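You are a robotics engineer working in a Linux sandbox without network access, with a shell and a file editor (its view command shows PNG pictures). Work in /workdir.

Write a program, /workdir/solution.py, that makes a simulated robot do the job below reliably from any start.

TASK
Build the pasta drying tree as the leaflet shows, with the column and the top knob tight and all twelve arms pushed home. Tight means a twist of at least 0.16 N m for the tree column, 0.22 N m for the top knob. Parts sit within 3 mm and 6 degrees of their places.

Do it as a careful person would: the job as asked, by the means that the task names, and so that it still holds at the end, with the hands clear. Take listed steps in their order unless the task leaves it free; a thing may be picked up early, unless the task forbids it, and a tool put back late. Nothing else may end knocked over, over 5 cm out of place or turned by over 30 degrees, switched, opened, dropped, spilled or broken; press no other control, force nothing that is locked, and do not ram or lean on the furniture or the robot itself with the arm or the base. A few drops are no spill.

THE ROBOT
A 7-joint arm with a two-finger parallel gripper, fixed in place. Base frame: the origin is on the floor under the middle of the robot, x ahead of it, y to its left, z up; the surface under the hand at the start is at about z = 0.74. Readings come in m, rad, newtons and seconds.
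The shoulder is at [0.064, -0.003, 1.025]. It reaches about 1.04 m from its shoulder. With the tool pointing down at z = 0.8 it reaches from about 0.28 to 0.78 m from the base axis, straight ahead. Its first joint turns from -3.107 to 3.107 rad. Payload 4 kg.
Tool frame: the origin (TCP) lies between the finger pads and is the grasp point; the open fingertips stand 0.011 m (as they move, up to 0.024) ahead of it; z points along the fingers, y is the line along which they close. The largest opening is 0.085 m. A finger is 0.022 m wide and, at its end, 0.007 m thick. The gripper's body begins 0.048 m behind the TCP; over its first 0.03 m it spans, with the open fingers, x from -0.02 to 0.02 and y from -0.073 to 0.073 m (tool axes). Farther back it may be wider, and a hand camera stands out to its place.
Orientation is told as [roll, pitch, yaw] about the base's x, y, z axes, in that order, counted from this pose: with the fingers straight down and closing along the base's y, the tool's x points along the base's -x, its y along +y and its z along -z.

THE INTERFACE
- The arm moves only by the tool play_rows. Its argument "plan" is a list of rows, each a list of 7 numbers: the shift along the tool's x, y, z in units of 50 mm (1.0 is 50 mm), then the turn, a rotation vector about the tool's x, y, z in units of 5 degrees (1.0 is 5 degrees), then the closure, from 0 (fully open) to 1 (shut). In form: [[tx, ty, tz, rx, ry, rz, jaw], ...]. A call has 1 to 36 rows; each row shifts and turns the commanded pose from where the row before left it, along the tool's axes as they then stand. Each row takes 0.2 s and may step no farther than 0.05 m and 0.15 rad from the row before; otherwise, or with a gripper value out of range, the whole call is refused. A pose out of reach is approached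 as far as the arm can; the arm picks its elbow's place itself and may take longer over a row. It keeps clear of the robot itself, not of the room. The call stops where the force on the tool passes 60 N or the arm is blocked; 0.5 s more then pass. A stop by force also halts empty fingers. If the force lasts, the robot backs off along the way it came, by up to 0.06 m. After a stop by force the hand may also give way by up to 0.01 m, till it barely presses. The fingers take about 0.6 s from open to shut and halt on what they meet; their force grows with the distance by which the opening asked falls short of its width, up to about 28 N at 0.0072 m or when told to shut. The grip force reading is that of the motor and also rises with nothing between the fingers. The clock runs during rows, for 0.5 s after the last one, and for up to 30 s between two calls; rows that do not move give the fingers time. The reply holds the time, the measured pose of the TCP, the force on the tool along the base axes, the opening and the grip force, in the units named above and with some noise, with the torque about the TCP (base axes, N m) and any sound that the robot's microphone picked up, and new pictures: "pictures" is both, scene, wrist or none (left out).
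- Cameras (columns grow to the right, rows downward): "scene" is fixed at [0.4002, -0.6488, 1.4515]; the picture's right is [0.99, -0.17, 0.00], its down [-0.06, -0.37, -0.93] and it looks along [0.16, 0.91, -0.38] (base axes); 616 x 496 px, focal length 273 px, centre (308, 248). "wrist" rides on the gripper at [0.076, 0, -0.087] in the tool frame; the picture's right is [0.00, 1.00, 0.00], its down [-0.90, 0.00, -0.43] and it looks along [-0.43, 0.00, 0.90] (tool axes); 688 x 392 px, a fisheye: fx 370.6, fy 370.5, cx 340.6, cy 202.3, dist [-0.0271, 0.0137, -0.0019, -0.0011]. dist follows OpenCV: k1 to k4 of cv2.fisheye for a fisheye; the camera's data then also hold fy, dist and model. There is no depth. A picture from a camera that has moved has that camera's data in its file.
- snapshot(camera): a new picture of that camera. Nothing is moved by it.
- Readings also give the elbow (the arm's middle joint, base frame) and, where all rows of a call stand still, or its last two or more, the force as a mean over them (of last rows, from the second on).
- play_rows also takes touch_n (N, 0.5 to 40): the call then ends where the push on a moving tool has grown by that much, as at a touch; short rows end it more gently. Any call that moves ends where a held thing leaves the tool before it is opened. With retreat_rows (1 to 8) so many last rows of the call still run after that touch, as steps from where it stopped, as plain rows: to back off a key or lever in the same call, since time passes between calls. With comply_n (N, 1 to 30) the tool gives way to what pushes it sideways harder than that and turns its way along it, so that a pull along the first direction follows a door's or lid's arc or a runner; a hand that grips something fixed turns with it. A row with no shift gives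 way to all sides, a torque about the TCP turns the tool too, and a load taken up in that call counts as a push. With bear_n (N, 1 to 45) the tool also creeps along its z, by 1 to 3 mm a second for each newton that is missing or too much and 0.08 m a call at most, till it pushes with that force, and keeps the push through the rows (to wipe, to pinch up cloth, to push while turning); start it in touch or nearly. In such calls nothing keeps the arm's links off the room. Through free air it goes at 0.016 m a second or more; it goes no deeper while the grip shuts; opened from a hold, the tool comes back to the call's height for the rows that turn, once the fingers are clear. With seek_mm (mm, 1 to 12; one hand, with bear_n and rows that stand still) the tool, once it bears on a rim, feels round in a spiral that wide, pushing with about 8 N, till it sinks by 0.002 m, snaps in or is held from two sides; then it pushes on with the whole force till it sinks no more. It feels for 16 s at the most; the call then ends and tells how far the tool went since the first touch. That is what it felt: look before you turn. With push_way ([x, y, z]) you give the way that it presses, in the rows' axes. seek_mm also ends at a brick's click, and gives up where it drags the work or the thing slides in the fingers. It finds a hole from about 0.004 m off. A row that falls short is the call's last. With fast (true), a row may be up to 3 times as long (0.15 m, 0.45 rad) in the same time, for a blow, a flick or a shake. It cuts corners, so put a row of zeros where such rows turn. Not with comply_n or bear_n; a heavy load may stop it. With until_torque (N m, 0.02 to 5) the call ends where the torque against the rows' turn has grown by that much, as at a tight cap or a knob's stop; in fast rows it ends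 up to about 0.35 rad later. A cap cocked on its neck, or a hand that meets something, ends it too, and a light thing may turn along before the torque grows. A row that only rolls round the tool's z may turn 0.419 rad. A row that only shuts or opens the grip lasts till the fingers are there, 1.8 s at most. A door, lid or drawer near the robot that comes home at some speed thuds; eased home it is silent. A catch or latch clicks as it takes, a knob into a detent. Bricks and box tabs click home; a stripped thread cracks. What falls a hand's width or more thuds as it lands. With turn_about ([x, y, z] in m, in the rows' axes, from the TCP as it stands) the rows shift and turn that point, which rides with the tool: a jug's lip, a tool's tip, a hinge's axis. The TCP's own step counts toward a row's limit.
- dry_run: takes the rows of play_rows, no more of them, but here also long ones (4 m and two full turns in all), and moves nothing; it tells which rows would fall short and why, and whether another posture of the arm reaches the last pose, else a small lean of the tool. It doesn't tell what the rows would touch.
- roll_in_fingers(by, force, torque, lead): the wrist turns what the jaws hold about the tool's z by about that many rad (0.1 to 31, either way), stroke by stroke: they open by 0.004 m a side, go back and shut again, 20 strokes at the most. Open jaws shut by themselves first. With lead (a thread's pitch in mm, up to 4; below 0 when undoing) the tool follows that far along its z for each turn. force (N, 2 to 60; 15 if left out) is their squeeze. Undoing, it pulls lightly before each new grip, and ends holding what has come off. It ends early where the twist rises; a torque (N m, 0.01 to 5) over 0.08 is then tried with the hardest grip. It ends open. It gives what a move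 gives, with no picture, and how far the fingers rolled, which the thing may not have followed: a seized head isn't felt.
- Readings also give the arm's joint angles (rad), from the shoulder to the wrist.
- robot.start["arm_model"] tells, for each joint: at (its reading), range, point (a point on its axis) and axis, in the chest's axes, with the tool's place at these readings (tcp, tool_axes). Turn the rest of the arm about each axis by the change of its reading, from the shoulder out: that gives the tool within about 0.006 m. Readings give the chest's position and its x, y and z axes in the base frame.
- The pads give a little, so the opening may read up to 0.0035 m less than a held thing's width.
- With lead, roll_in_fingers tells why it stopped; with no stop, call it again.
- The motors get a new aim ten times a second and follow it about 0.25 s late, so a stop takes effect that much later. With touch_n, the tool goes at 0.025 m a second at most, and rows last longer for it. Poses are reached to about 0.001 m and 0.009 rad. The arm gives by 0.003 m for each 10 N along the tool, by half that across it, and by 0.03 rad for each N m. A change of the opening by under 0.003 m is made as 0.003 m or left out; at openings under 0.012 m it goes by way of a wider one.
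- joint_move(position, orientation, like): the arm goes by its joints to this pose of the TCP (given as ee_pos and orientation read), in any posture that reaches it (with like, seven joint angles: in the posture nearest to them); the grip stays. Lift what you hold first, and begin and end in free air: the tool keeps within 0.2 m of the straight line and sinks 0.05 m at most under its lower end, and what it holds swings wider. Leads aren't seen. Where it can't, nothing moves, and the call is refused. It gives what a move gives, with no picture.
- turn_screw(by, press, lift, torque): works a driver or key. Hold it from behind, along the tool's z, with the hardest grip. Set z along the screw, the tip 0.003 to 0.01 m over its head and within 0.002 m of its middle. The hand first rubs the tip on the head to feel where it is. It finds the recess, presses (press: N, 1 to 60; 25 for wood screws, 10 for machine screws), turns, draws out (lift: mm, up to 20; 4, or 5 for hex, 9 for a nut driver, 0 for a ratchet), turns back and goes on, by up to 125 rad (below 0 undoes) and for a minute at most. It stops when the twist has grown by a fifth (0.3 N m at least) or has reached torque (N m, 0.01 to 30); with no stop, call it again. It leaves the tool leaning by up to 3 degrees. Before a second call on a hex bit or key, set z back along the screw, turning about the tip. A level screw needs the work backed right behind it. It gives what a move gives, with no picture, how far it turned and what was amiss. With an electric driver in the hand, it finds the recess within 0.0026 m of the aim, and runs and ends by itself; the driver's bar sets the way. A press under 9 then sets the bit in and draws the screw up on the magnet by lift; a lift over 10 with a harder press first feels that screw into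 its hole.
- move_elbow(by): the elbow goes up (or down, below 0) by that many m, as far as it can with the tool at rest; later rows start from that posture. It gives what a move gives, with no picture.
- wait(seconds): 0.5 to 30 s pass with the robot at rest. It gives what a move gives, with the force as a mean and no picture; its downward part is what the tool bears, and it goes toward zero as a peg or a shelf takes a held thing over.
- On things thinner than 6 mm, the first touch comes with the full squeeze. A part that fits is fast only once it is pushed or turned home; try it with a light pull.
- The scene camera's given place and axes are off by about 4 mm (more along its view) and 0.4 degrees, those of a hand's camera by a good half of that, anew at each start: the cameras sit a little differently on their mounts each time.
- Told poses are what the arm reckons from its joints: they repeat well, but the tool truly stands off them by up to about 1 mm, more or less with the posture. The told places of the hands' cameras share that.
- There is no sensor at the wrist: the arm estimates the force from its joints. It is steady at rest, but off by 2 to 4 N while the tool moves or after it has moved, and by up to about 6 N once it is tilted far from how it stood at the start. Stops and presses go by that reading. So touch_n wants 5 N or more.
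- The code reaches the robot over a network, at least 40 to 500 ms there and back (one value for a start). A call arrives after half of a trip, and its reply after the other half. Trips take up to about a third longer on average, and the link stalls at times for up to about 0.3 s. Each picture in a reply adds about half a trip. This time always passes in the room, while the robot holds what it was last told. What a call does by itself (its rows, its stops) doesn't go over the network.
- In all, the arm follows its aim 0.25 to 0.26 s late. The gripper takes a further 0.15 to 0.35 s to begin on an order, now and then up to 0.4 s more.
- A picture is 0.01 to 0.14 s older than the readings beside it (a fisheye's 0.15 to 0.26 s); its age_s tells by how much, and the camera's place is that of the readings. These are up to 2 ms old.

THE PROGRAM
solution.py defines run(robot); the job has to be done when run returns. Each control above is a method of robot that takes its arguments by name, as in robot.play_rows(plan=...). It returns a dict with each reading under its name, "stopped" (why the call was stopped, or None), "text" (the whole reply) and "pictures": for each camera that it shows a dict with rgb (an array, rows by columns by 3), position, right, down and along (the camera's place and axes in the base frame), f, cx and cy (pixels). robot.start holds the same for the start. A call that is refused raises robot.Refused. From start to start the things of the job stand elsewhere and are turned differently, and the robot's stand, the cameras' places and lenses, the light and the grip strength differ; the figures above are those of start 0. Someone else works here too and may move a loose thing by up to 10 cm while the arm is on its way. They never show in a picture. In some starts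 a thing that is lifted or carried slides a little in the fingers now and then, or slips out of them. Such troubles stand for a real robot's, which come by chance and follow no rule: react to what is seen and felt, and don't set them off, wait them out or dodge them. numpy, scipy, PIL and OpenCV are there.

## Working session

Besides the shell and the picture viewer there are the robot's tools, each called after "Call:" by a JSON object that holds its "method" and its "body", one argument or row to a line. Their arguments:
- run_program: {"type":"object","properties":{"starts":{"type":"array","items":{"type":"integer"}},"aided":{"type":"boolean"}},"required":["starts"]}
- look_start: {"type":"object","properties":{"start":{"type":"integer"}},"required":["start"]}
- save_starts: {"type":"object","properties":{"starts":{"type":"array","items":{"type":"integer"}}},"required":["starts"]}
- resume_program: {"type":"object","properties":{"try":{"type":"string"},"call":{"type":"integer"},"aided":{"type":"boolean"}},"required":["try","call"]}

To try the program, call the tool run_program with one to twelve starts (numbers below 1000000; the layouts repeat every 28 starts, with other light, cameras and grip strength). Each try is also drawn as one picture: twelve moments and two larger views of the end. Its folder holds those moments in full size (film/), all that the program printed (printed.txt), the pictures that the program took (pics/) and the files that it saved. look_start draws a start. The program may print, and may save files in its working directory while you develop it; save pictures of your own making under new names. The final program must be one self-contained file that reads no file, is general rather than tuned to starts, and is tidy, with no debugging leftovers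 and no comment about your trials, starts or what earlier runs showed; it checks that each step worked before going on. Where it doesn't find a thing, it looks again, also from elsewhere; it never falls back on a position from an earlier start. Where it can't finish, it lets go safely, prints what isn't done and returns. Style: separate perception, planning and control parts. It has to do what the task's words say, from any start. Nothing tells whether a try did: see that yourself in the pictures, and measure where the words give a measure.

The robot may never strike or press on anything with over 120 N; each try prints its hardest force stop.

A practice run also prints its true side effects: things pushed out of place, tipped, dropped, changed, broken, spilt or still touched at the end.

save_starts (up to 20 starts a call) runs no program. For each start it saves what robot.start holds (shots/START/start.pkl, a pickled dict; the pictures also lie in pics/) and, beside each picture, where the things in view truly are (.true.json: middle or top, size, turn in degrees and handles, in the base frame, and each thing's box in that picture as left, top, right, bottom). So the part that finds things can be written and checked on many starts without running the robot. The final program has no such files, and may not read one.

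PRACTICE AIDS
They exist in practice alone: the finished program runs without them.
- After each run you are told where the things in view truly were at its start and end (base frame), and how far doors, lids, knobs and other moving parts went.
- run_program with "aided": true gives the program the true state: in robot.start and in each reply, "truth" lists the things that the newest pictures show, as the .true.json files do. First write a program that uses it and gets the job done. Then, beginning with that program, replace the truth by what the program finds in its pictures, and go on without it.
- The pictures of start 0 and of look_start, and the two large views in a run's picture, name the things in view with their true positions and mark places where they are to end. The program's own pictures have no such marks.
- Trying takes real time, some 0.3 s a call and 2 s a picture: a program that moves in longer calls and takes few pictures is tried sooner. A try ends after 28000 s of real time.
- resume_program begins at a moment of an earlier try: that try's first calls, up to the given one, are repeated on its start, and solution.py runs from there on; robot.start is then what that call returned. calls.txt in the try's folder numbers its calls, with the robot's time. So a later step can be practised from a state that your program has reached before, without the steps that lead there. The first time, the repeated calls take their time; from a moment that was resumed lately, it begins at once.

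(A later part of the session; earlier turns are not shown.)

```bash
cd /workdir; cat src/20_views.py
```

```text
# ======================================================================================
# Perception: pictures and colours
# ======================================================================================

def tints(rgb):
    """Yellowness and redness as logarithms of channel ratios, and the brightness."""
    logs = np.log(rgb + 4.0)
    return logs[..., 1] - logs[..., 2], logs[..., 0] - logs[..., 1], rgb.mean(-1)


class HandCamera:
    """What holds for all pictures of the hand camera: its mounting error and its colour cast."""

    def __init__(self):
        self.mount = upright(np.zeros(3))
        self.table_tint = None

    def learn_tint(self, pictures):
        """Takes the colour of the table, the bluest large thing in view, as the reference."""
        pixels = np.vstack([cv2.blur(p["rgb"], (3, 3))[::3, ::3].reshape(-1, 3) for p in pictures])
        yellow, red, light = tints(pixels[pixels.max(1) < 250].astype(np.float32))
        warmth = np.where(light > 85, yellow + red, np.nan)
        table = warmth < np.nanpercentile(warmth, 12) + 0.09
        self.table_tint = float(np.median(yellow[table])), float(np.median(red[table]))


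class View:
    """A picture of the hand camera, with the maps of its colours; these are packed as integers to save memory."""

    def __init__(self, camera, picture, opening):
        self.camera, self.picture = camera, picture
        self.told = Pose(np.array(picture["position"], float),
                         np.array([picture[name] for name in ("right", "down", "along")], float).T)
        self.focal = picture["f"]
        maps = {**self.classify(), "usable": self.beside_fingers(opening)}
        self.scales = {name: np.float32(max(np.abs(values).max(), 1) / 30000) for name, values in maps.items()}
        self.maps = {name: np.round(values / self.scales[name]).astype(np.int16) for name, values in maps.items()}

    @property
    def pose(self):
        return self.told @ self.camera.mount

    def classify(self):
        rgb = cv2.GaussianBlur(self.picture["rgb"].astype(np.float32), (0, 0), 0.6)
        yellow, red, light = tints(rgb)
        yellow, red = yellow - self.camera.table_tint[0], red - self.camera.table_tint[1]
        warm, green, shade = yellow + red, (yellow - red) / 2, ramp(light, 75, 45)
        pink = cv2.GaussianBlur(red - yellow, (0, 0), 0.6)
        wood = ramp(yellow, 0.2, 0.3) * ramp(red, 0.52, 0.46) * ramp(red, 0.0, 0.08) * ramp(light, 40, 60)
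        brown = ramp(red + 0.2 * shade, 0.38, 0.48) * ramp(yellow + 0.1 * shade, 0.18, 0.28) * ramp(light, 190, 160)
        return {
            "table": ramp(warm, 0.17, 0.11) * ramp(green, 0.055, 0.035) * ramp(light, 50, 70),
            "white": ramp(warm, 0.10, 0.16) * ramp(yellow, 0.30, 0.22) * ramp(light, 120, 160),
            "wood": wood,
            "lit wood": wood * light * np.exp(3 * (pink + 0.25)),
            "pink": pink,
            "brown": brown,
            "timber": np.maximum(wood, brown),
            "green": ramp(red, -0.05, -0.13) * ramp(yellow, 0.08, 0.16),
            "light": light,
            "rgb": rgb,
            "look": np.dstack([yellow, red, 0.35 * np.log(light + 20)]),
        }

    def beside_fingers(self, opening):
        """1 for the pixels that the fingers and their links do not hide."""
        mask = np.ones(self.picture["rgb"].shape[:2], np.float32)
        tip, inner = fingertip_reach(opening), opening / 2
        axes = about(1, -0.445) @ about(2, np.pi / 2)
        camera = Pose(CAMERA_PLACE, axes) @ self.camera.mount
        pad = (0.012, (-0.0015, 0.009), (0.001, -0.04))
        back = (0.012, (0.0, 0.015), (-0.017, -0.04))
        joint = (0.02, (0.001, 0.017), (-0.037, -0.06))
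        link = (0.02, (0.001, 0.033), (-0.047, -0.06))
        knuckle = (0.02, (0.001, 0.05), (-0.057, -0.066))
        for side, (depth, across, along) in itertools.product((-1, 1), (pad, back, joint, link, knuckle)):
            corners = np.array(list(itertools.product((-depth, 0, depth), across, along))) + (0, inner, tip)
            pixels = self.pixels(camera.local(corners * (1, side, 1)))
            cv2.fillConvexPoly(mask, cv2.convexHull(np.round(pixels).astype(np.int32)), 0.0)
        mask[[0, -1]] = mask[:, [0, -1]] = 0
        return mask

    def without(self, shapes):
        """This view with the pixels that the shapes take up marked as unusable; nothing behind it hides any."""
        other, mask = copy.copy(self), self.maps["usable"].copy()
        for points in itertools.chain(*(shape.hulls() for shape in shapes)):
            sights = unit(self.pose.local(points))
            if sights[:, 2].max() > 0:
                pixels = self.pixels(sights[sights[:, 2] > -0.7])
                cv2.fillConvexPoly(mask, cv2.convexHull(np.round(pixels).astype(np.int32)), 0.0)
        other.maps = {**self.maps, "usable": mask}
        return other

    def pixels(self, local):
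        """Where points in the camera's axes show in the fisheye picture."""
        p = self.picture
        off = np.maximum(np.hypot(local[..., 0], local[..., 1]), 1e-9)
        angle = np.minimum(np.arctan2(off, local[..., 2]), 1.4)
        scale = angle * np.polyval([*p["dist"][::-1], 1.0], angle ** 2) / off
        return np.stack([p["cx"] + p["f"] * scale * local[..., 0], p["cy"] + p["fy"] * scale * local[..., 1]], -1)

    def project(self, pts):
        return self.pixels(self.pose.local(pts)).astype(np.float32)

    def read(self, name, pixels):
        """A map's values at a two-dimensional array of pixels; 0 outside the picture."""
        return self.scales[name] * cv2.remap(self.maps[name], pixels, None, cv2.INTER_LINEAR)

    def shows(self, pts):
        return self.read("usable", self.project(np.reshape(pts, (1, -1, 3))))[0] > 0.99


# ======================================================================================
# Perception: fitting the outlines of parts
# ======================================================================================

def silhouette(kind, eye):
    """Points on the outline of a part seen from eye, and the outward directions; in its frame."""
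    profile = np.array([(kind.profile[0][0], 0), *kind.profile, (kind.profile[-1][0], 0)])
    steps = np.diff(profile, axis=0)
    faces = unit(np.c_[steps[:, 0], -steps[:, 1]])
    round_ = heading(np.linspace(0, 2 * np.pi, max(28, int(kind.radius / 0.0007)), endpoint=False))
    points, outward = [], []
    for (height, radius), before, after in zip(profile[1:-1], faces, faces[1:]):
        rim = radius * round_ + height * UP
        one, two = (face[0] * round_ + face[1] * UP for face in (before, after))
        across = unit(np.cross(np.cross(UP, round_), eye - rim))
        on_edge = dot(one, eye - rim) * dot(two, eye - rim) < 0
        points.append(rim[on_edge])
        outward.append((across * np.sign(dot(across, one + two))[:, None])[on_edge])
    for start, step, (out, up) in zip(profile[1:-2], steps[1:-1], faces[1:-1]):
        count = int(np.hypot(*step) / max(0.002, kind.length / 70))
        height, radius = (start + np.outer((np.arange(count) + 0.5) / max(count, 1), step)).T
        cosine = (radius - up / out * (eye[2] - height)) / max(np.hypot(eye[0], eye[1]), 1e-6)
        real = np.abs(cosine) < 1
        for side in (-1, 1):
            radial = heading(bearing(eye) + side * np.arccos(cosine[real]))
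            points.append(radius[real, None] * radial + height[real, None] * UP)
            outward.append(out * radial + up * UP)
    points, outward = np.vstack(points), np.vstack(outward)
    free = ~ray_meets(kind, eye, points + 0.0007 * outward)
    return points[free], outward[free]


def ray_meets(kind, eye, through):
    """Whether the rays from eye through these points meet the part; in its frame."""
    heights, radii = np.array(kind.profile).T
    ray = through - eye
    nearest = -(ray[:, :2] @ eye[:2]) / np.maximum(dot(ray[:, :2], ray[:, :2]), 1e-12)
    rise = np.where(np.abs(ray[:, 2:]) < 1e-9, 1e-9, ray[:, 2:])
    probes = eye + np.c_[nearest, (heights - eye[2]) / rise][..., None] * ray[:, None]
    within = np.abs(probes[..., 2] - (heights[0] + heights[-1]) / 2) <= np.ptp(heights) / 2 + 1e-6
    return np.any(within & (np.hypot(probes[..., 0], probes[..., 1]) < np.interp(probes[..., 2], heights, radii)), 1)


@dataclass
class Edges:
    """Outline points of a part in one view, and how many pixels further out an edge was found."""
    view: View
    points: np.ndarray
    outward: np.ndarray
    offset: np.ndarray
    strength: np.ndarray

    @property
    def pixel_size(self):
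        return np.linalg.norm(self.points - self.view.pose.p, axis=1) / self.view.focal

    @property
    def hits(self):
        """For each point, how well it lies on an edge."""
        return self.strength * ramp(np.abs(self.offset) - 0.0004 / self.pixel_size, 1.6, 0.9)


def find_edges(part, view, window):
    """Looks for the part's edge within window of where its outline should be; None if out of view."""
    eye = view.pose.p
    points, outward = silhouette(part.kind, part.pose.local(eye))
    points, outward = part.pose.world(points), outward @ part.pose.R.T
    shown = view.shows(points) if len(points) else []
    if np.sum(shown) < 8:
        return None
    points, outward = points[shown], outward[shown]
    size = np.linalg.norm(points - eye, axis=1) / view.focal
    reach = max(2.5, window / np.median(size))
    steps = np.arange(-np.ceil(reach) - 3, np.ceil(reach) + 3.1, 0.5)
    pixels = view.project(points[:, None] + steps[:, None] * (size[:, None] * outward)[:, None])
    look, rgb, own, usable = (view.read(name, pixels) for name in ("look", "rgb", part.kind.colour, "usable"))
    change, slope = (np.linalg.norm(values[:, 7:-3] - values[:, 3:-7], axis=-1) for values in (look, rgb))
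    inside, outside = np.maximum(own[:, :-10], own[:, 2:-8]), own[:, 10:]
    change *= 1 - 0.5 * outside
    if part.kind is ARM:    # against a rack an arm may show by nothing but its pinker hue
        pink = view.read("pink", pixels)
        fading = np.clip(1.2 * (pink[:, :-10] - pink[:, 7:-3]), 0, 0.1) * outside * own[:, 7:-3]
        change, slope = np.maximum(change, fading), np.maximum(slope, 600 * fading)
    response = change * inside * (usable[:, :-10] * usable[:, 10:] > 0.99)
    steps = steps[5:-5]
    best = np.clip(np.argmax(response * np.exp(-0.6 * (steps / reach) ** 2), 1), 1, len(steps) - 2)
    rows, near = np.arange(len(points))[:, None], np.clip(best[:, None] + np.arange(-4, 5), 0, len(steps) - 1)
    peak = slope[rows, near]
    peak = np.maximum(peak - 0.6 * peak.max(1, keepdims=True), 1e-9)
    offset = dot(peak, steps[near]) / peak.sum(1)
    return Edges(view, points, outward, offset, ramp(response[rows[:, 0], best], 0.015, 0.06))


def stretch_support(part, views, bounds, least_points):
    """The share of the outline that lies on edges: in all, and in each well-seen stretch between the bounds."""
    found = [edges for view in views if (edges := find_edges(part, view, 0)) is not None]
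    if not found:
        return 0.0, []
    hits = np.concatenate([edges.hits for edges in found])
    stretch = np.digitize(part.pose.local(np.vstack([edges.points for edges in found]))[:, 2], bounds)
    well_seen = [i for i, least in enumerate(least_points) if np.sum(stretch == i) >= least]
    return hits.mean(), [hits[stretch == i].mean() for i in well_seen]


def support(part, views):
    """The share of the outline that lies on edges; an arm also needs some in each of its stretches."""
    whole, stretches = stretch_support(part, views, (0.002, 0.03, 0.13, 0.158), (6, 16, 16, 16, 6))
    return float(min(whole, 0.25 + min(stretches, default=0.0)) if part.kind is ARM else whole)


def freedom(shifts=(), turns=()):
    """The ways in which a fit may move a thing: columns of (shift, turn), each one deviation long."""
    return np.array([[*s, 0, 0, 0] for s in shifts] + [[0, 0, 0, *t] for t in turns], float).reshape(-1, 6).T


def sliding(deviation):
    return freedom(deviation * np.eye(3)[:2])


def floating(part, shift, tilt):
    return freedom(np.diag(np.broadcast_to(shift, 3)), np.broadcast_to(tilt, 2)[:, None] * part.pose.R.T[:2])


class OutlineFit:
    """Moves parts, and on request the camera's mount, until their outlines lie on edges."""

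    MOUNT_FREEDOM = freedom(np.diag((0.002, 0.002, 0.006)), 0.004 * np.eye(3))
    EDGE_NOISE, INDEPENDENT_POINTS = 0.5, 12

    def __init__(self, parts, freedoms, views, calibrate=False):
        self.parts, self.views, self.camera = parts, views, views[0].camera
        self.freedoms = list(freedoms) + [self.MOUNT_FREEDOM if calibrate else freedom()]
        ends = np.cumsum([0] + [f.shape[1] for f in self.freedoms])
        self.slots = [slice(a, b) for a, b in zip(ends, ends[1:])]
        self.moved = np.zeros(ends[-1] + len(parts))
        self.swell = ends[-1]

    def run(self, window):
        for scale in (1, 0.7, 0.4, 0.2, 0, 0):
            found = [(i, edges) for i, part in enumerate(self.parts) for view in self.views
                     if (edges := find_edges(part, view, scale * window)) is not None]
            if not found:
                break
            self.apply(self.solve(found, scale * window))
        for part in self.parts:
            part.support = support(part, self.views)

    def solve(self, found, window):
        """The robust least-squares step, in deviations, towards the edges."""
        rows, offsets, weights, spreads = [], [], [], []
        for i, edges in found:
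            eye, count = edges.view.pose, len(edges.points)
            slope = edges.outward / edges.pixel_size[:, None]
            by_part = np.c_[slope, np.cross(edges.points - self.parts[i].middle, slope)]
            by_camera = -np.c_[slope @ eye.R, np.cross(edges.points - eye.p, slope) @ eye.R]
            row = np.zeros((count, len(self.moved)))
            row[:, self.slots[i]] = by_part @ self.freedoms[i]
            row[:, self.slots[-1]] = by_camera @ self.freedoms[-1]
            row[:, self.swell + i] = self.EDGE_NOISE
            rows.append(row)
            offsets.append(edges.offset - self.EDGE_NOISE * self.moved[self.swell + i])
            weights.append(edges.strength * min(1, self.INDEPENDENT_POINTS / count) / self.EDGE_NOISE ** 2)
            spreads.append(np.maximum(0.8, 0.4 * window / edges.pixel_size))
        rows, offsets, weights, spreads = map(np.concatenate, (rows, offsets, weights, spreads))
        step = np.zeros(len(self.moved))
        for slack in (3, 2, 1, 1, 1):
            weighted = rows.T * (weights / (1 + ((offsets - rows @ step) / (slack * spreads)) ** 2) ** 2)
            step = np.linalg.solve(weighted @ rows + np.eye(len(step)), weighted @ offsets - self.moved)
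        return step

    def apply(self, step):
        self.moved += step
        twists = [f @ step[slot] for f, slot in zip(self.freedoms, self.slots)]
        for part, twist in zip(self.parts, twists):
            part.pose = part.pose.turned(part.middle, twist[3:]).shifted(twist[:3])
        self.camera.mount = self.camera.mount @ Pose(twists[-1][:3], turn_matrix(twists[-1][3:]))


def fitted(part, ways, views, window):
    """A copy of the part, fitted to the views."""
    part = replace(part)
    OutlineFit([part], [ways], views).run(window)
    return part


def anywhere(deviation):
    return freedom(np.diag((deviation, deviation, 0.5 * deviation)))


def sighted(part, views, least, trust=0.9):
    """The level shift of an upright part that the views show, or None if none shows it near its place.

    A view from the side is only believed across its line of sight.
    """
    weights, pulls = [], []
    for view in views:
        found = fitted(part, anywhere(0.003), [view], 0.006)
        shift, sight = found.pose.p - part.pose.p, unit(part.middle - view.pose.p)
        trace("   sighted", part.kind.name, found.support, np.array([shift @ unit(np.cross(UP, sight)), shift @ sight, shift[2]]) * 1e3)
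        if found.support >= least and np.linalg.norm(shift) < 0.008:
            across = unit(np.cross(UP, sight))
            onward = np.cross(across, UP)
            weights.append(np.outer(across, across) + sight[2] ** 8 * np.outer(onward, onward))
            pulls.append(weights[-1] @ (shift - sight * shift[2] / min(sight[2], -0.5)))
    return np.linalg.solve(sum(weights) + (1 / trust - 1) * np.eye(3), sum(pulls)) if weights else None


def hinged(part, hinge, shifts, turns):
    """The freedom of a part to shift, and to turn about a point."""
    turns = np.array(turns)
    return np.c_[freedom(shifts), np.c_[np.cross(turns, part.middle - hinge), turns].T]


def best_fit(guesses, ways, views, window, good):
    """The fit of the first guess, unless that is not good and the fit of another one is clearly better."""
    best = None
    for guess in guesses:
        found = fitted(guess, ways(guess), views, window)
        if best is None or found.support > best.support + 0.1:
            best = found
        if best.support >= good:
            break
    return best


def lengthwise_shift(arm, views, reach=0.08, step=0.002):
    """How far to slide an arm along itself onto the stretch that has its colour and its side edges."""
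    marks = np.arange(-reach, ARM.length + reach, step)
    bar = Part(replace(ARM, profile=((marks[0], ARM.radius), (marks[-1], ARM.radius))), arm.pose)
    core, evidence = arm.pose.world(np.outer(marks, UP)), np.zeros(len(marks))
    for view in views:
        evidence -= 2 * view.shows(core) * (1 - view.read("wood", view.project(core[None]))[0])
        if edges := find_edges(bar, view, 0):
            np.add.at(evidence, np.argmin(np.abs(arm.pose.local(edges.points)[:, 2:] - marks), 1), edges.hits - 0.3)
    totals = np.convolve(evidence, np.ones(round(ARM.length / step)), "valid")
    shifts = marks[:len(totals)]
    return shifts[np.argmax(totals - 60 * np.abs(shifts))]


def fitted_lengthwise(part, ways, views):
    """A fitted copy of the part; an arm whose sides fit but not its ends is tried further along as well."""
    first = fitted(part, ways(part), views, 0.006)
    if part.kind is ARM and 0.24 < first.support < 0.7 and abs(shift := lengthwise_shift(first, views)) > 0.004:
        second = fitted(replace(first, pose=first.pose.advanced(shift)), ways(first), views, 0.005)
        return second if second.support > first.support - 0.15 else first
    return first


def between_pads(part, tool, tipping):
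    """The freedom of a held part: it may sit aside with the pads, and have slid or tipped between them."""
    side, across, forward = tool.R.T
    pads, axis = tool.advanced(PAD_CENTRE).p, part.pose.axis
    if part.kind is not ARM:
        return hinged(part, pads, [0.001 * across, 0.002 * side, 0.002 * forward], [tipping * across])
    normal = np.cross(across, axis)
    shifts = [0.001 * across, 0.002 * axis, (0.0014 + 0.008 * tipping) * normal]
    return hinged(part, pads, shifts, [tipping * across, 0.005 * normal])


def slipped(part, tool, slide, tip):
    """A held part after it has slid along its axis and tipped about the line between the pads."""
    pose = part.pose.turned(tool.advanced(PAD_CENTRE).p, tip * tool.R[:, 1])
    return replace(part, pose=pose.advanced(slide))


def arm_in_hand(arm, tool, view):
    """A held arm as the view shows it, however far it has slipped; a slide needs to be seen clearly."""
    guesses = [slipped(arm, tool, 0.0, tip) for tip in (0.0, -0.4, 0.4)]
    lines = [fitted(guess, between_pads(guess, tool, 0.2), [view], 0.005) for guess in guesses]
    slid = [slipped(line, tool, lengthwise_shift(line, [view]), 0.0) for line in lines]
    return best_fit(lines + slid, lambda guess: between_pads(guess, tool, 0.1), [view], 0.004, 0.8)


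def seen_in_hand(part, tool, view):
    """A held part as the view shows it; small changes in its distance are not believed."""
    if part.kind is ARM:
        return arm_in_hand(part, tool, view)
    reach, tips = (0.036, (0.0,)) if part.kind is COLUMN else (0.015, (0.0, -0.12, 0.12))
    guesses = [slipped(part, tool, -slide, tip) for slide in np.arange(0, reach, 0.007) for tip in tips]
    found = best_fit(guesses, lambda guess: between_pads(guess, tool, 0.01), [view], 0.005, 0.4)
    sight = unit(part.pose.advanced(0.012).p - view.pose.p)
    found.pose = found.pose.shifted(-sight * np.clip((found.pose.p - part.pose.p) @ sight, -0.002, 0.002))
    return found


def sitting_in_hand(arm, tool, view, woodwork):
    """The held arm as the view shows it, or None if its colour or its edges are not about where they should be.

    Edges in front of other woodwork are left out.
    """
    plain = view.without(woodwork)
    found = fitted(arm, between_pads(arm, tool, 0.02), [plain], 0.005)
    core = found.pose.world(np.outer(np.arange(0.004, ARM.length - 0.003, 0.001), UP))
    lit = view.shows(core) & (np.linalg.norm(core - tool.advanced(PAD_CENTRE).p, axis=1) > 0.03)
    lanes = core + np.outer((-0.0035, 0.0, 0.0035), tool.R[:, 1])[:, None]
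    gaps = np.sum(lit & (view.read("wood", view.project(lanes)).max(0) < 0.5))
    _, stretches = stretch_support(found, [plain], (0.002, 0.158), (6, 16, 6))
    trace("   sitting", gaps, np.array(stretches) * 100, arm.pose.local(found.pose.p) * 1e3)
    sits = gaps <= 4 and min(stretches, default=1.0) > 0.35 and np.linalg.norm(found.pose.p - arm.pose.p) < 0.007
    return found if sits else None


def seen_in_hole(hole, views):
    """The arm that hangs in a hole, given by the pose of a level arm that is fully in; it may stand out."""
    way, side = hole.axis, np.cross(UP, hole.axis)
    guesses = [hanging(hole, 0.0, swing) for swing in (0, -0.05, 0.05, -0.1, 0.1, -0.15, 0.15)]
    guesses += [hanging(hole, out, swing) for out in (0.004, 0.007, 0.009) for swing in (0, -0.06, 0.06)]
    shifts, turns = [0.003 * way, 0.001 * side, 0.0007 * UP], [0.03 * UP, 0.012 * side]
    return best_fit(guesses, lambda guess: hinged(guess, mouth_of(hole), shifts, turns), views, 0.005, 0.85)


def laid_down(arm, views):
    """The arm laid level on one of the usual rests, if that fits the views about as well as its own pose."""
    rests = TABLE_Z + np.array([ARM.radius, ARM.radius + RACK_FLOOR, RACK_HEIGHT])
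    ends = np.maximum([arm.pose.p[2], arm.reversed().p[2]], rests[0])
    rest = rests[np.argmin(np.abs(rests - ends.mean()))]
    if np.abs(ends - rest).max() < 0.004:
        pose = holding(ARM.length / 2 * UP, at_height(arm.middle, rest), axes_along(at_height(arm.pose.axis, 0)))
        level = fitted(Part(ARM, pose), freedom(0.003 * np.eye(3)[:2], [0.03 * UP]), views, 0.003)
        if level.support > arm.support - 0.15:
            return level
    one, other = at_height(arm.pose.p, ends[0]), at_height(arm.reversed().p, ends[1])
    return replace(arm, pose=Pose(one, axes_along(other - one)))


def likeliest_rest(part, views, ground):
    """The part as it is, upright on this point of the ground, or lying there: whichever fits the views best."""
    def ways(guess):
        return anywhere(0.003) if guess.plumb else floating(guess, (0.005, 0.005, 0.003), 0.12)

    guesses = [part, Part(part.kind, upright(ground), part.support)]
    guesses += [lying(part.kind, ground, yaw) for yaw in np.arange(16) * np.pi / 8]
    fits = [fitted(guess, ways(guess), views, 0.006) for guess in guesses]
    best = np.argmax([fit.support + 0.12 * guess.plumb + 0.02 * (guess is part) for guess, fit in zip(guesses, fits)])
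    trace("   rests", best, np.array([fit.support for fit in fits]) * 100)
    rest = guesses[best] if guesses[best].plumb else fits[best]
    return turned_to_bore(rest, views) if part.kind is KNOB else rest


def turned_to_bore(knob, views):
    """The knob turned about its ball, on which it can rest, if the views show the dark mouth of its bore elsewhere."""
    yaws, tilts = np.radians(np.mgrid[0:360:5, 75:181:5]).reshape(2, -1)
    poses = holding(KNOB_CENTRE * UP, knob.pose.advanced(KNOB_CENTRE).p, about(2, yaws) @ about(1, tilts))
    ring, darkness = heading(np.arange(8) * np.pi / 4), 0.0
    for view in views:
        mouth, rim = (view.project(carried(poses, radius * ring)) for radius in (0.0015, 0.0075))
        shown = (dot(poses.axis, unit(poses.p - view.pose.p)) > 0.3) & (view.read("green", rim).min(1) > 0.5)
        darkness += shown * ramp(view.read("light", mouth).max(1) / (view.read("light", rim).min(1) + 1), 1, 0)
    pose = poses[np.argmax(darkness)]
    trace("   bore", darkness.max(), pose.axis * 100)
    return replace(knob, pose=pose) if darkness.max() > 0.35 and pose.axis @ knob.pose.axis < 0.95 else knob


def seen_lying(part, views):
    """A lying part as the views show it."""
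    found = fitted_lengthwise(part, lambda guess: floating(guess, (0.005, 0.005, 0.003), 0.04), views)
    return laid_down(found, views) if part.kind is ARM else found


def hole_contrast(hub, view, angles, rise=0.0, width=0.3):
    """How much darker it is just inside than just outside the rims of holes at these angles round a hub.

    Also returns how well the view shows each of these places.
    """
    around, rings = np.linspace(0, 2 * np.pi, 24, endpoint=False), []
    for radius in HOLE_RADIUS * np.array([1 - width, 1 + width]):
        side = HUB.radius * heading(angles[:, None] + np.arcsin(radius * np.cos(around) / HUB.radius))
        pixels = view.project(hub.pose.world(side + (HUB.length / 2 + rise + radius * np.sin(around))[:, None] * UP))
        rings.append((np.log(view.read("light", pixels) + 6), view.read("usable", pixels) > 0.99))
    shown = rings[0][1] & rings[1][1]
    contrast = (np.clip(rings[1][0] - rings[0][0], -0.6, 0.6) * shown).sum(1) / (shown.sum(1) + 1e-9)
    facing = dot(heading(angles), unit(hub.pose.local(view.pose.p) - HUB.radius * heading(angles)))
    return contrast, ramp(facing, 0.15, 0.8) * ramp(shown.mean(1), 0.6, 1.0)


def summit(score):
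    """Weights that pick out the top of a score."""
    return np.maximum(score - 0.8 * score.max(), 1e-12)


def hole_yaw(hub, views):
    """The turn about the hub's axis that brings its x onto a side hole, and the holes' contrast."""
    angles = np.radians(np.arange(0, 360, 0.5))
    total, weight = np.zeros(len(angles)), np.zeros(len(angles))
    for view in views:
        seen_there = fitted(hub, anywhere(0.0015), [view], 0.003)
        contrast, seen = hole_contrast(seen_there, view, angles, width=0.15)
        total, weight = total + seen * contrast, weight + seen
    contrast = total.reshape(4, -1).sum(0) / (weight.reshape(4, -1).sum(0) + 0.2)
    return float(np.angle(summit(contrast) @ np.exp(4j * angles[:len(contrast)])) / 4), float(contrast.max())


def hole_offset(hub, way, view):
    """By what turn round the hub and what rise the hole that faces this way is off its place, or None."""
    turns, rises = np.radians(np.arange(-12, 12.1, 0.5)), np.arange(-0.004, 0.0041, 0.0004)
    angles = bearing(way @ hub.pose.R) + turns
    contrast, seen = np.array([hole_contrast(hub, view, angles, rise, 0.12) for rise in rises]).transpose(1, 0, 2)
    best = np.unravel_index(np.argmax(contrast * (seen > 0)), contrast.shape)
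    trace("   hole", contrast[best], seen[best], np.degrees(turns[best[1]]), rises[best[0]] * 1e3)
    if contrast[best] < 0.2 or seen[best] < 0.4:
        return None
    weights = summit(contrast * (seen > 0))
    return np.average(turns, weights=weights.sum(0)), np.average(rises, weights=weights.sum(1))
```

```bash
cd /workdir; cat src/30_finding.py
```

```text
# ======================================================================================
# Perception: finding things on the table
# ======================================================================================

class TopView:
    """The colour maps of several views, laid on level grids over an upright box."""

    def __init__(self, views, area, cell):
        self.views, self.area, self.cell = views, area, cell
        xs, ys = (np.arange(-half, half, cell) for half in area.half[:2])
        self.places = area.pose.world(np.stack([*np.meshgrid(xs, ys), np.zeros((len(ys), len(xs)))], -1))

    def layer(self, name, z, spread=0.3):
        """A map at height z; a small spread prefers the views that look straight down."""
        pts, total, weight = self.places * (1, 1, 0) + z * UP, 0.0, 1e-9
        for view in self.views:
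            pixels, eye = view.project(pts), view.pose.p
            aside = level_distance(pts, eye) / (eye[2] - z)
            share = (view.read("usable", pixels) > 0.99) * (aside < 1.8) / (1 + (aside / spread) ** 4)
            total, weight = total + share * view.read(name, pixels), weight + share
        return (total / weight).astype(np.float32)

    def cells(self, length):
        return max(1, int(round(length / self.cell)))

    def ring_mean(self, layer, inner, outer):
        steps = np.arange(-self.cells(outer), self.cells(outer) + 1) * self.cell
        radius = np.hypot(*np.meshgrid(steps, steps))
        kernel = ((radius >= inner) & (radius <= outer)).astype(np.float32)
        return cv2.filter2D(layer, -1, kernel / kernel.sum())

    def box_mean(self, layer, length, width, along=0.0, across=0.0):
        """Means over boxes whose length runs along the rows, so far off each cell."""
        mean = cv2.blur(layer, (self.cells(length) | 1, self.cells(width) | 1))
        return np.roll(mean, (-round(across / self.cell), -round(along / self.cell)), (0, 1))

    def best_turn(self, layer, measure, turns):
        """For each cell the best score of measure over the turns, and the bearing of that turn."""
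        size = layer.shape[::-1]
        best, best_turn = np.full(layer.shape, -9, np.float32), np.zeros(layer.shape)
        for turn in turns:
            canvas = np.abs(about(2, turn)[:2, :2]) @ size + self.cells(0.06)
            warp = cv2.getRotationMatrix2D((size[0] / 2, size[1] / 2), np.degrees(turn), 1)
            warp[:, 2] += (canvas - size) / 2
            score = measure(cv2.warpAffine(layer, warp, tuple(canvas.astype(int))))
            score = cv2.warpAffine(score, warp, size, flags=cv2.INTER_LINEAR | cv2.WARP_INVERSE_MAP)
            best_turn[score > best] = turn
            best = np.maximum(best, score)
        return best, best_turn + bearing(self.area.pose.R[:, 0])

    def rectangles(self, layer, length, width, step):
        """For each cell how well a rectangle round it is filled and its rim is empty, and its bearing."""
        def filled(turned):
            sides = sum(self.box_mean(turned, length, 0.015, across=s * (width / 2 + 0.008)) for s in (-1, 1))
            ends = sum(self.box_mean(turned, 0.015, width, along=s * (length / 2 + 0.008)) for s in (-1, 1))
            return self.box_mean(turned, length, width) - 0.08 * (sides + ends)

        return self.best_turn(layer, filled, np.radians(np.arange(0, 180, step)))

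    def peaks(self, score, least, apart):
        """Cells of the local maxima, best first."""
        top = (score >= least) & (score == ndimage.maximum_filter(score, self.cells(2 * apart) | 1))
        chosen = []
        for cell in sorted(zip(*np.nonzero(top)), key=lambda c: -score[c]):
            if all(level_distance(self.places[cell], self.places[other]) > apart for other in chosen):
                chosen.append(cell)
        return chosen


def table_points(views, shoulder):
    """The places round the robot at which the views show bare table."""
    top = TopView(views, Box(upright(at_height(shoulder, TABLE_Z)), np.array([1.2, 1.2, 0])), 0.006)
    bare = ndimage.binary_opening(top.layer("table", TABLE_Z) > 0.5, iterations=2)
    return top.places[bare]


def find_table(views, shoulder):
    """The table top as a flat box whose x points away from the robot."""
    pts = table_points(views, shoulder) - at_height(shoulder, TABLE_Z)
    if len(pts) < 3000:
        raise Trouble("the table was not found")
    bins = np.arange(-1.5, 1.5, 0.006)

    def counts(angle):
        return ndimage.gaussian_filter1d(np.histogram(pts @ heading(angle), bins)[0].astype(float), 1)

    angles = bearing(pts.mean(0)) + np.radians(np.arange(-45, 45, 0.5))
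    yaw = max(angles, key=lambda angle: np.diff(counts(angle)).max())
    spans = [bins[:-1][c > 0.25 * c.max()][[0, -1]] + (0, 0.006) for c in (counts(yaw), counts(yaw + np.pi / 2))]
    frame = upright(at_height(shoulder, TABLE_Z), yaw)
    return Box(upright(frame.world([*np.mean(spans, 1), 0]), yaw), np.array([*np.ptp(spans, axis=1) / 2, 0]))


def find_leaflet(views, table):
    """The leaning board as a thin box whose x points away from its printed face, or None."""
    top = TopView(views, table, 0.004)

    def bottom_edge(white):
        behind = top.box_mean(white, 0.02, LEAFLET_WIDTH - 0.02, along=0.012)
        before = top.box_mean(white, 0.012, LEAFLET_WIDTH - 0.02, along=-0.008)
        beside = sum(top.box_mean(white, 0.012, 0.03, 0.008, side * (LEAFLET_WIDTH / 2 + 0.02)) for side in (-1, 1))
        return behind - before - 0.1 * beside

    score, yaw = top.best_turn(top.layer("white", TABLE_Z + 0.003), bottom_edge, np.radians(np.arange(-60, 61, 1.5)))
    for cell in top.peaks(score, 0.4, 0.2):
        foot = Pose(top.places[cell], about(2, yaw[cell]) @ about(1, LEAFLET_LEAN))
        half = np.array([0.004, LEAFLET_WIDTH / 2 + 0.01, LEAFLET_HEIGHT / 2 + 0.005])
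        return Box(foot @ upright((0.002, 0, LEAFLET_HEIGHT / 2)), half)
    return None


def find_racks(views, table):
    """The footprints of the racks as flat boxes whose x runs along the rails."""
    top = TopView(views, table, 0.003)
    score, yaw = top.rectangles(top.layer("wood", TABLE_Z + 0.012), RACK_LENGTH, RACK_WIDTH, 1.5)
    return [Box(upright(top.places[cell], yaw[cell]), np.array([RACK_LENGTH / 2, RACK_WIDTH / 2, 0]))
            for cell in top.peaks(score, 0.65, 0.14)]


class Finder:
    """Finds the parts that stand or lie on the table in some views."""

    def __init__(self, views, scene):
        self.views, self.scene = [view.without(scene.screens()) for view in views], scene
        self.top = TopView(self.views, Box(scene.table.pose, scene.table.half + 0.04), 0.002)
        self.on_table = scene.table.covers(self.top.places)
        self.off_racks = np.ones_like(self.on_table)
        for rack in scene.racks:
            self.off_racks &= ~rack.covers(self.top.places, 0.005)

    def near_views(self, part):
        """The few views that show the most of a part from nearest by."""
        shares = [(view.shows(part.core()).mean(), view) for view in self.views]
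        shares.sort(key=lambda pair: np.linalg.norm(pair[1].pose.p - part.middle) / (0.5 + pair[0]))
        return [view for share, view in shares if share > 0.3][:3]

    def confirmed(self, guesses, ways, least):
        """The guesses that fit edges."""
        parts = [fitted_lengthwise(guess, ways, views) for guess in guesses if (views := self.near_views(guess))]
        return self.distinct([part for part in parts if part.support >= least])

    @staticmethod
    def distinct(parts):
        """The parts, best first, without those that lie over or under a better one."""
        kept = []
        for part in sorted(parts, key=lambda p: -p.support):
            gaps = [np.sort(k.distance(part.core() * (1, 1, 0) + k.middle[2] * UP))[2] for k in kept]
            if min(gaps, default=1) > 0.001:
                kept.append(part)
        return kept

    def standing(self, kind, least=0.6):
        top = self.top
        if kind is COLUMN:
            wood = np.mean([top.layer("wood", TABLE_Z + z, 1.5) for z in (0.01, 0.06, 0.11)], 0)
            score = top.ring_mean(wood, 0, 0.012) * self.off_racks - 0.3 * top.ring_mean(wood, 0.035, 0.05)
        else:
            layer = top.layer(kind.colour, TABLE_Z + 0.7 * kind.profile[-1][0])
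            around = top.ring_mean(layer, kind.radius + 0.005, kind.radius + 0.011)
            score = top.ring_mean(layer, 0.006, 0.9 * kind.radius) - around
        cells = top.peaks(score * self.on_table, 0.45, kind.radius)[:8]
        guesses = [Part(kind, upright(at_height(top.places[cell], TABLE_Z))) for cell in cells]
        return self.confirmed(guesses, lambda _: sliding(0.006), least)

    def strays(self, kind):
        """Parts that have fallen: they may lie on their side, lean on something, or stand on a rack or the base."""
        top, width = self.top, 2 * np.median([radius for _, radius in kind.profile])
        score, yaw = top.rectangles(top.layer(kind.colour, TABLE_Z + width / 2), kind.profile[-1][0], width, 6)
        cells = top.peaks(score * self.on_table * (self.off_racks | (kind.colour != "wood")), 0.45, width)[:5]
        raised, tipped = [], []
        for cell in cells:
            ground = self.scene.ground(top.places[cell])
            raised += [Part(kind, upright(ground))]
            tipped += [lying(kind, ground, yaw[cell] + k * np.pi / 4) for k in range(4 if kind.reversible else 8)]
        tipped = self.confirmed(raised + tipped, lambda part: floating(part, (0.006, 0.006, 0.003), 0.12), 0.55)
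        return (self.confirmed(raised, lambda _: sliding(0.006), 0.6)
                + [replace(part, support=part.support - (0.2 if part.standing else 0.07)) for part in tipped])

    def all_of(self, kind, wanted):
        if kind is ARM:
            return self.arms()
        parts = self.standing(kind)
        sure = sum(part.support > (0.8 if kind.colour == "wood" else 0.95) for part in parts)
        return parts if sure >= wanted else self.distinct(parts + self.strays(kind))

    def arms(self):
        top, guesses = self.top, []

        def bar(lit):
            centre = top.box_mean(lit, 0.006, 0.006)
            flanks = np.maximum(np.roll(lit, top.cells(0.008), 0), np.roll(lit, -top.cells(0.008), 0))
            ridge = ramp((centre - top.box_mean(flanks, 0.006, 0.002)) / (centre + 30), 0.0, 0.14).astype(np.float32)
            beyond = sum(top.box_mean(ridge, 0.01, 0.002, along=s * (ARM.length / 2 + 0.008)) for s in (-1, 1))
            return top.box_mean(ridge, ARM.length - 0.004, 0.002) - 0.08 * beyond

        for height, where in ((ARM.radius, self.on_table), (RACK_HEIGHT, ~self.off_racks)):
            score, yaw = top.best_turn(top.layer("lit wood", TABLE_Z + height), bar, np.radians(np.arange(0, 180, 3)))
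            for cell in top.peaks(score * where, 0.45, 0.009)[:40]:
                guesses += self.resting(top.places[cell], yaw[cell])
        arms = self.confirmed([arm for arm in guesses if not self.scene.is_rail(arm)],
                              lambda arm: floating(arm, (0.006, 0.006, 0.003), 0.04), 0.4)
        arms = [laid_down(arm, views) for arm in arms if arm.middle[2] > TABLE_Z and (views := self.near_views(arm))]
        return [arm for arm in arms if not self.scene.is_rail(arm) and self.scene.table.covers(arm.middle, -0.012)]

    def resting(self, middle, yaw):
        """Guesses of how an arm seen at this place rests: on the table, on a rack, or across its edge."""
        ends = middle + np.outer((-1, 1), ARM.length / 2 * heading(yaw))
        spots = np.linspace(*ends, 9)
        raised = np.any([rack.covers(spots, 0.008) for rack in self.scene.racks] + [self.scene.on_base(spots)], 0)
        low, plate, high = ARM.radius, ARM.radius + RACK_FLOOR, RACK_HEIGHT
        heights = [(low, low)]
        if any(rack.covers(middle) and np.abs(rack.pose.local(ends)[:, 1]).max() < RAIL_OFFSET - low
               for rack in self.scene.racks):
            heights = [(plate, plate)]
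        elif raised[:4].any() and raised[5:].any():
            heights = [(high, high), (plate, plate), (plate, high + 0.006), (high + 0.006, plate)]
        elif raised.any():
            heights += [(low, h)[::1 if raised[5:].any() else -1] for h in (plate, high + 0.004, high + 0.016)]
        pairs = [ends * (1, 1, 0) + np.outer(TABLE_Z + np.array(pair), UP) for pair in heights]
        return [Part(ARM, Pose(one, axes_along(other - one))) for one, other in pairs]


@dataclass
class Scene:
    """All that is known about the room: the fixed things, the tree so far and the loose parts."""
    shoulder: np.ndarray
    table: Box = None
    leaflet: Box = None
    racks: list = field(default_factory=list)
    base: Part = None
    mounted: list = field(default_factory=list)     # support stays 0 until a part has been seen on the tree
    loose: list = field(default_factory=list)
    misses: list = field(default_factory=list)      # where a part was seen but could not be picked up

    def trust(self, part):
        return part.support - 0.25 * sum(np.linalg.norm(miss - part.middle) < 0.012 for miss in self.misses)

    def of_kind(self, kind):
        return [part for part in self.loose if part.kind is kind]

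    def built(self, *kinds):
        return [part for part in self.mounted if part.kind in kinds]

    def arms_of(self, hub):
        return [arm for arm in self.built(ARM) if abs(arm.pose.p[2] - hub.middle[2]) < HUB.length / 2]

    def free_holes(self, hub):
        arms = self.arms_of(hub)
        return [hole for hole in hole_poses(hub.pose) if all(arm.pose.axis @ hole.axis < 0.7 for arm in arms)]

    def protrusion(self, arm):
        """How far the inner end of a mounted arm is from the bottom of its hole."""
        return level_distance(arm.pose.p, self.base.pose.p) - HOLE_BOTTOM

    def standing_out(self, allowed):
        """The mounted arms that stand out by more than is allowed, the worst first."""
        return sorted((arm for arm in self.built(ARM) if self.protrusion(arm) > allowed), key=self.protrusion)[::-1]

    def is_rail(self, arm):
        """Whether what was taken for an arm is the rail of a rack."""
        for rack in self.racks:
            ends = rack.pose.local([arm.pose.p, arm.reversed().p])
            along, across, _ = np.abs(ends.mean(0))
            if abs(across - RAIL_OFFSET) < 0.009 and np.ptp(ends[:, 1]) < 0.025 and along < RACK_LENGTH / 2 + 0.02:
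                return True
        return False

    def on_base(self, pts):
        return level_distance(pts, self.base.pose.p) < BASE.radius if self.base else np.zeros(len(pts), bool)

    def ground(self, point):
        """The point under this one on which a part would rest."""
        on_rack = any(rack.covers(point) for rack in self.racks)
        return at_height(point, TABLE_Z + (BASE_HEIGHT if self.on_base(point[None])[0] else RACK_FLOOR * on_rack))

    def on_axis(self, z):
        return at_height(self.base.pose.p, z)

    def move_tree(self, shift=(0.0, 0.0), turn=0.0):
        centre = self.base.pose.p
        for part in [self.base] + self.mounted:
            part.pose = part.pose.turned(centre, turn * UP).shifted(at_height(shift, 0))

    def screens(self):
        """The tall things, which hide the table behind them; but not the leaflet's foot, where a part may lie."""
        board = [replace(self.leaflet, pose=self.leaflet.pose.advanced(0.025))] if self.leaflet else []
        return self.mounted + self.of_kind(COLUMN) + board

    def woodwork(self):
        """The things that have the colour of an arm."""
        racks = [Box(rack.pose, rack.half + RACK_HEIGHT * UP) for rack in self.racks]
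        return racks + [part for part in self.mounted + self.loose if part.kind.colour == ARM.colour]

    def near_edge(self):
        """The drop at the table's edge on the robot's side, as an obstacle for parts."""
        return Wall(self.table.pose.world(-self.table.half * (1, 0, 0)), self.table.pose.R[:, 0])

    def grounds(self):
        """What parts lie on; fingers may come very near to it."""
        floors = [Box(rack.pose, rack.half + RACK_FLOOR * UP) for rack in self.racks]
        return [Wall(TABLE_Z * UP, UP)] + floors

    def fixtures(self):
        """The robot's body, the leaflet, and the walls that may stand past the table's ends and far edge."""
        pose, half = self.table.pose, self.table.half
        walls = [Wall(pose.world(half * way), -pose.R @ way) for way in np.array([(1, 0, 0), (0, 1, 0), (0, -1, 0)])]
        robot = Box(upright(at_height(self.shoulder, TABLE_Z)), np.array([0.05, 0.05, 0.34]))
        return walls + [robot] + ([self.leaflet] if self.leaflet else [])

    def uprights(self, *without):
        """All obstacles but the grounds and the parts named."""
        rails = [Box(rack.pose @ upright((0, side * RAIL_OFFSET, 0)), np.array([RACK_LENGTH / 2, 0.007, RACK_HEIGHT]))
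                 for rack in self.racks for side in (-1, 1)]
        parts = [part for part in [self.base] + self.mounted + self.loose if part and part not in without]
        return self.fixtures() + rails + parts

    def obstacles(self, *without):
        return self.grounds() + self.uprights(*without)
```

View /workdir/tmp/o.png

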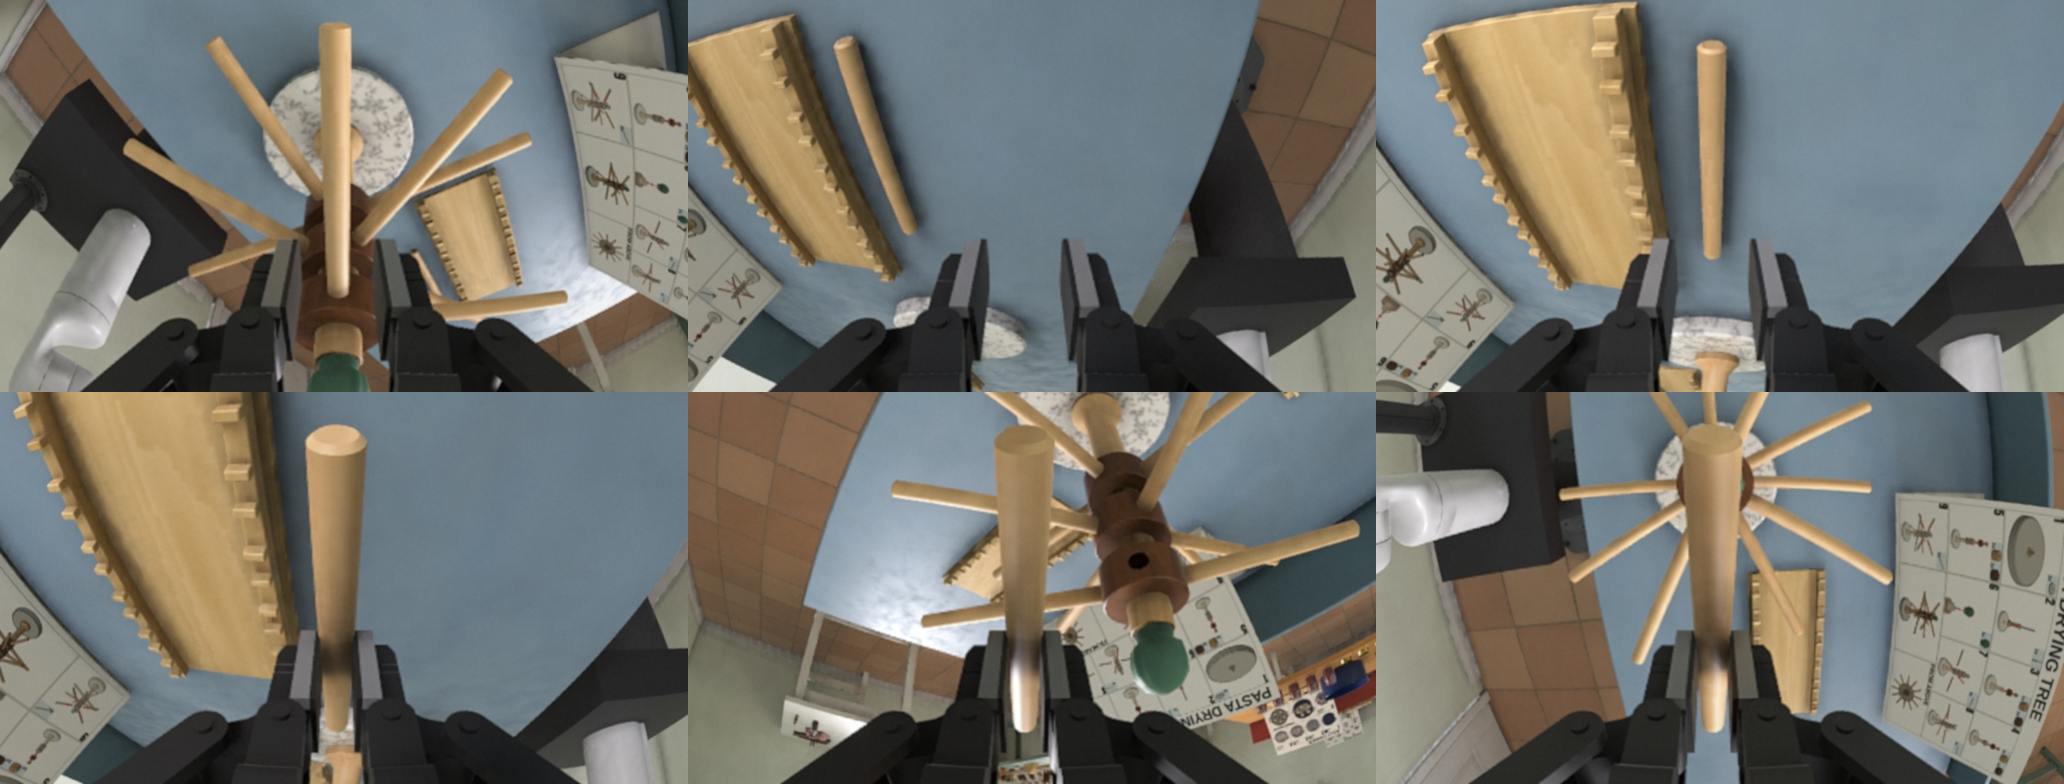

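Call:
{"method": "save_starts", "body": {
  "starts": [640]
}}

```text
shots/640: start.pkl, pics/000_scene.true.json, pics/000_wrist.true.json
```

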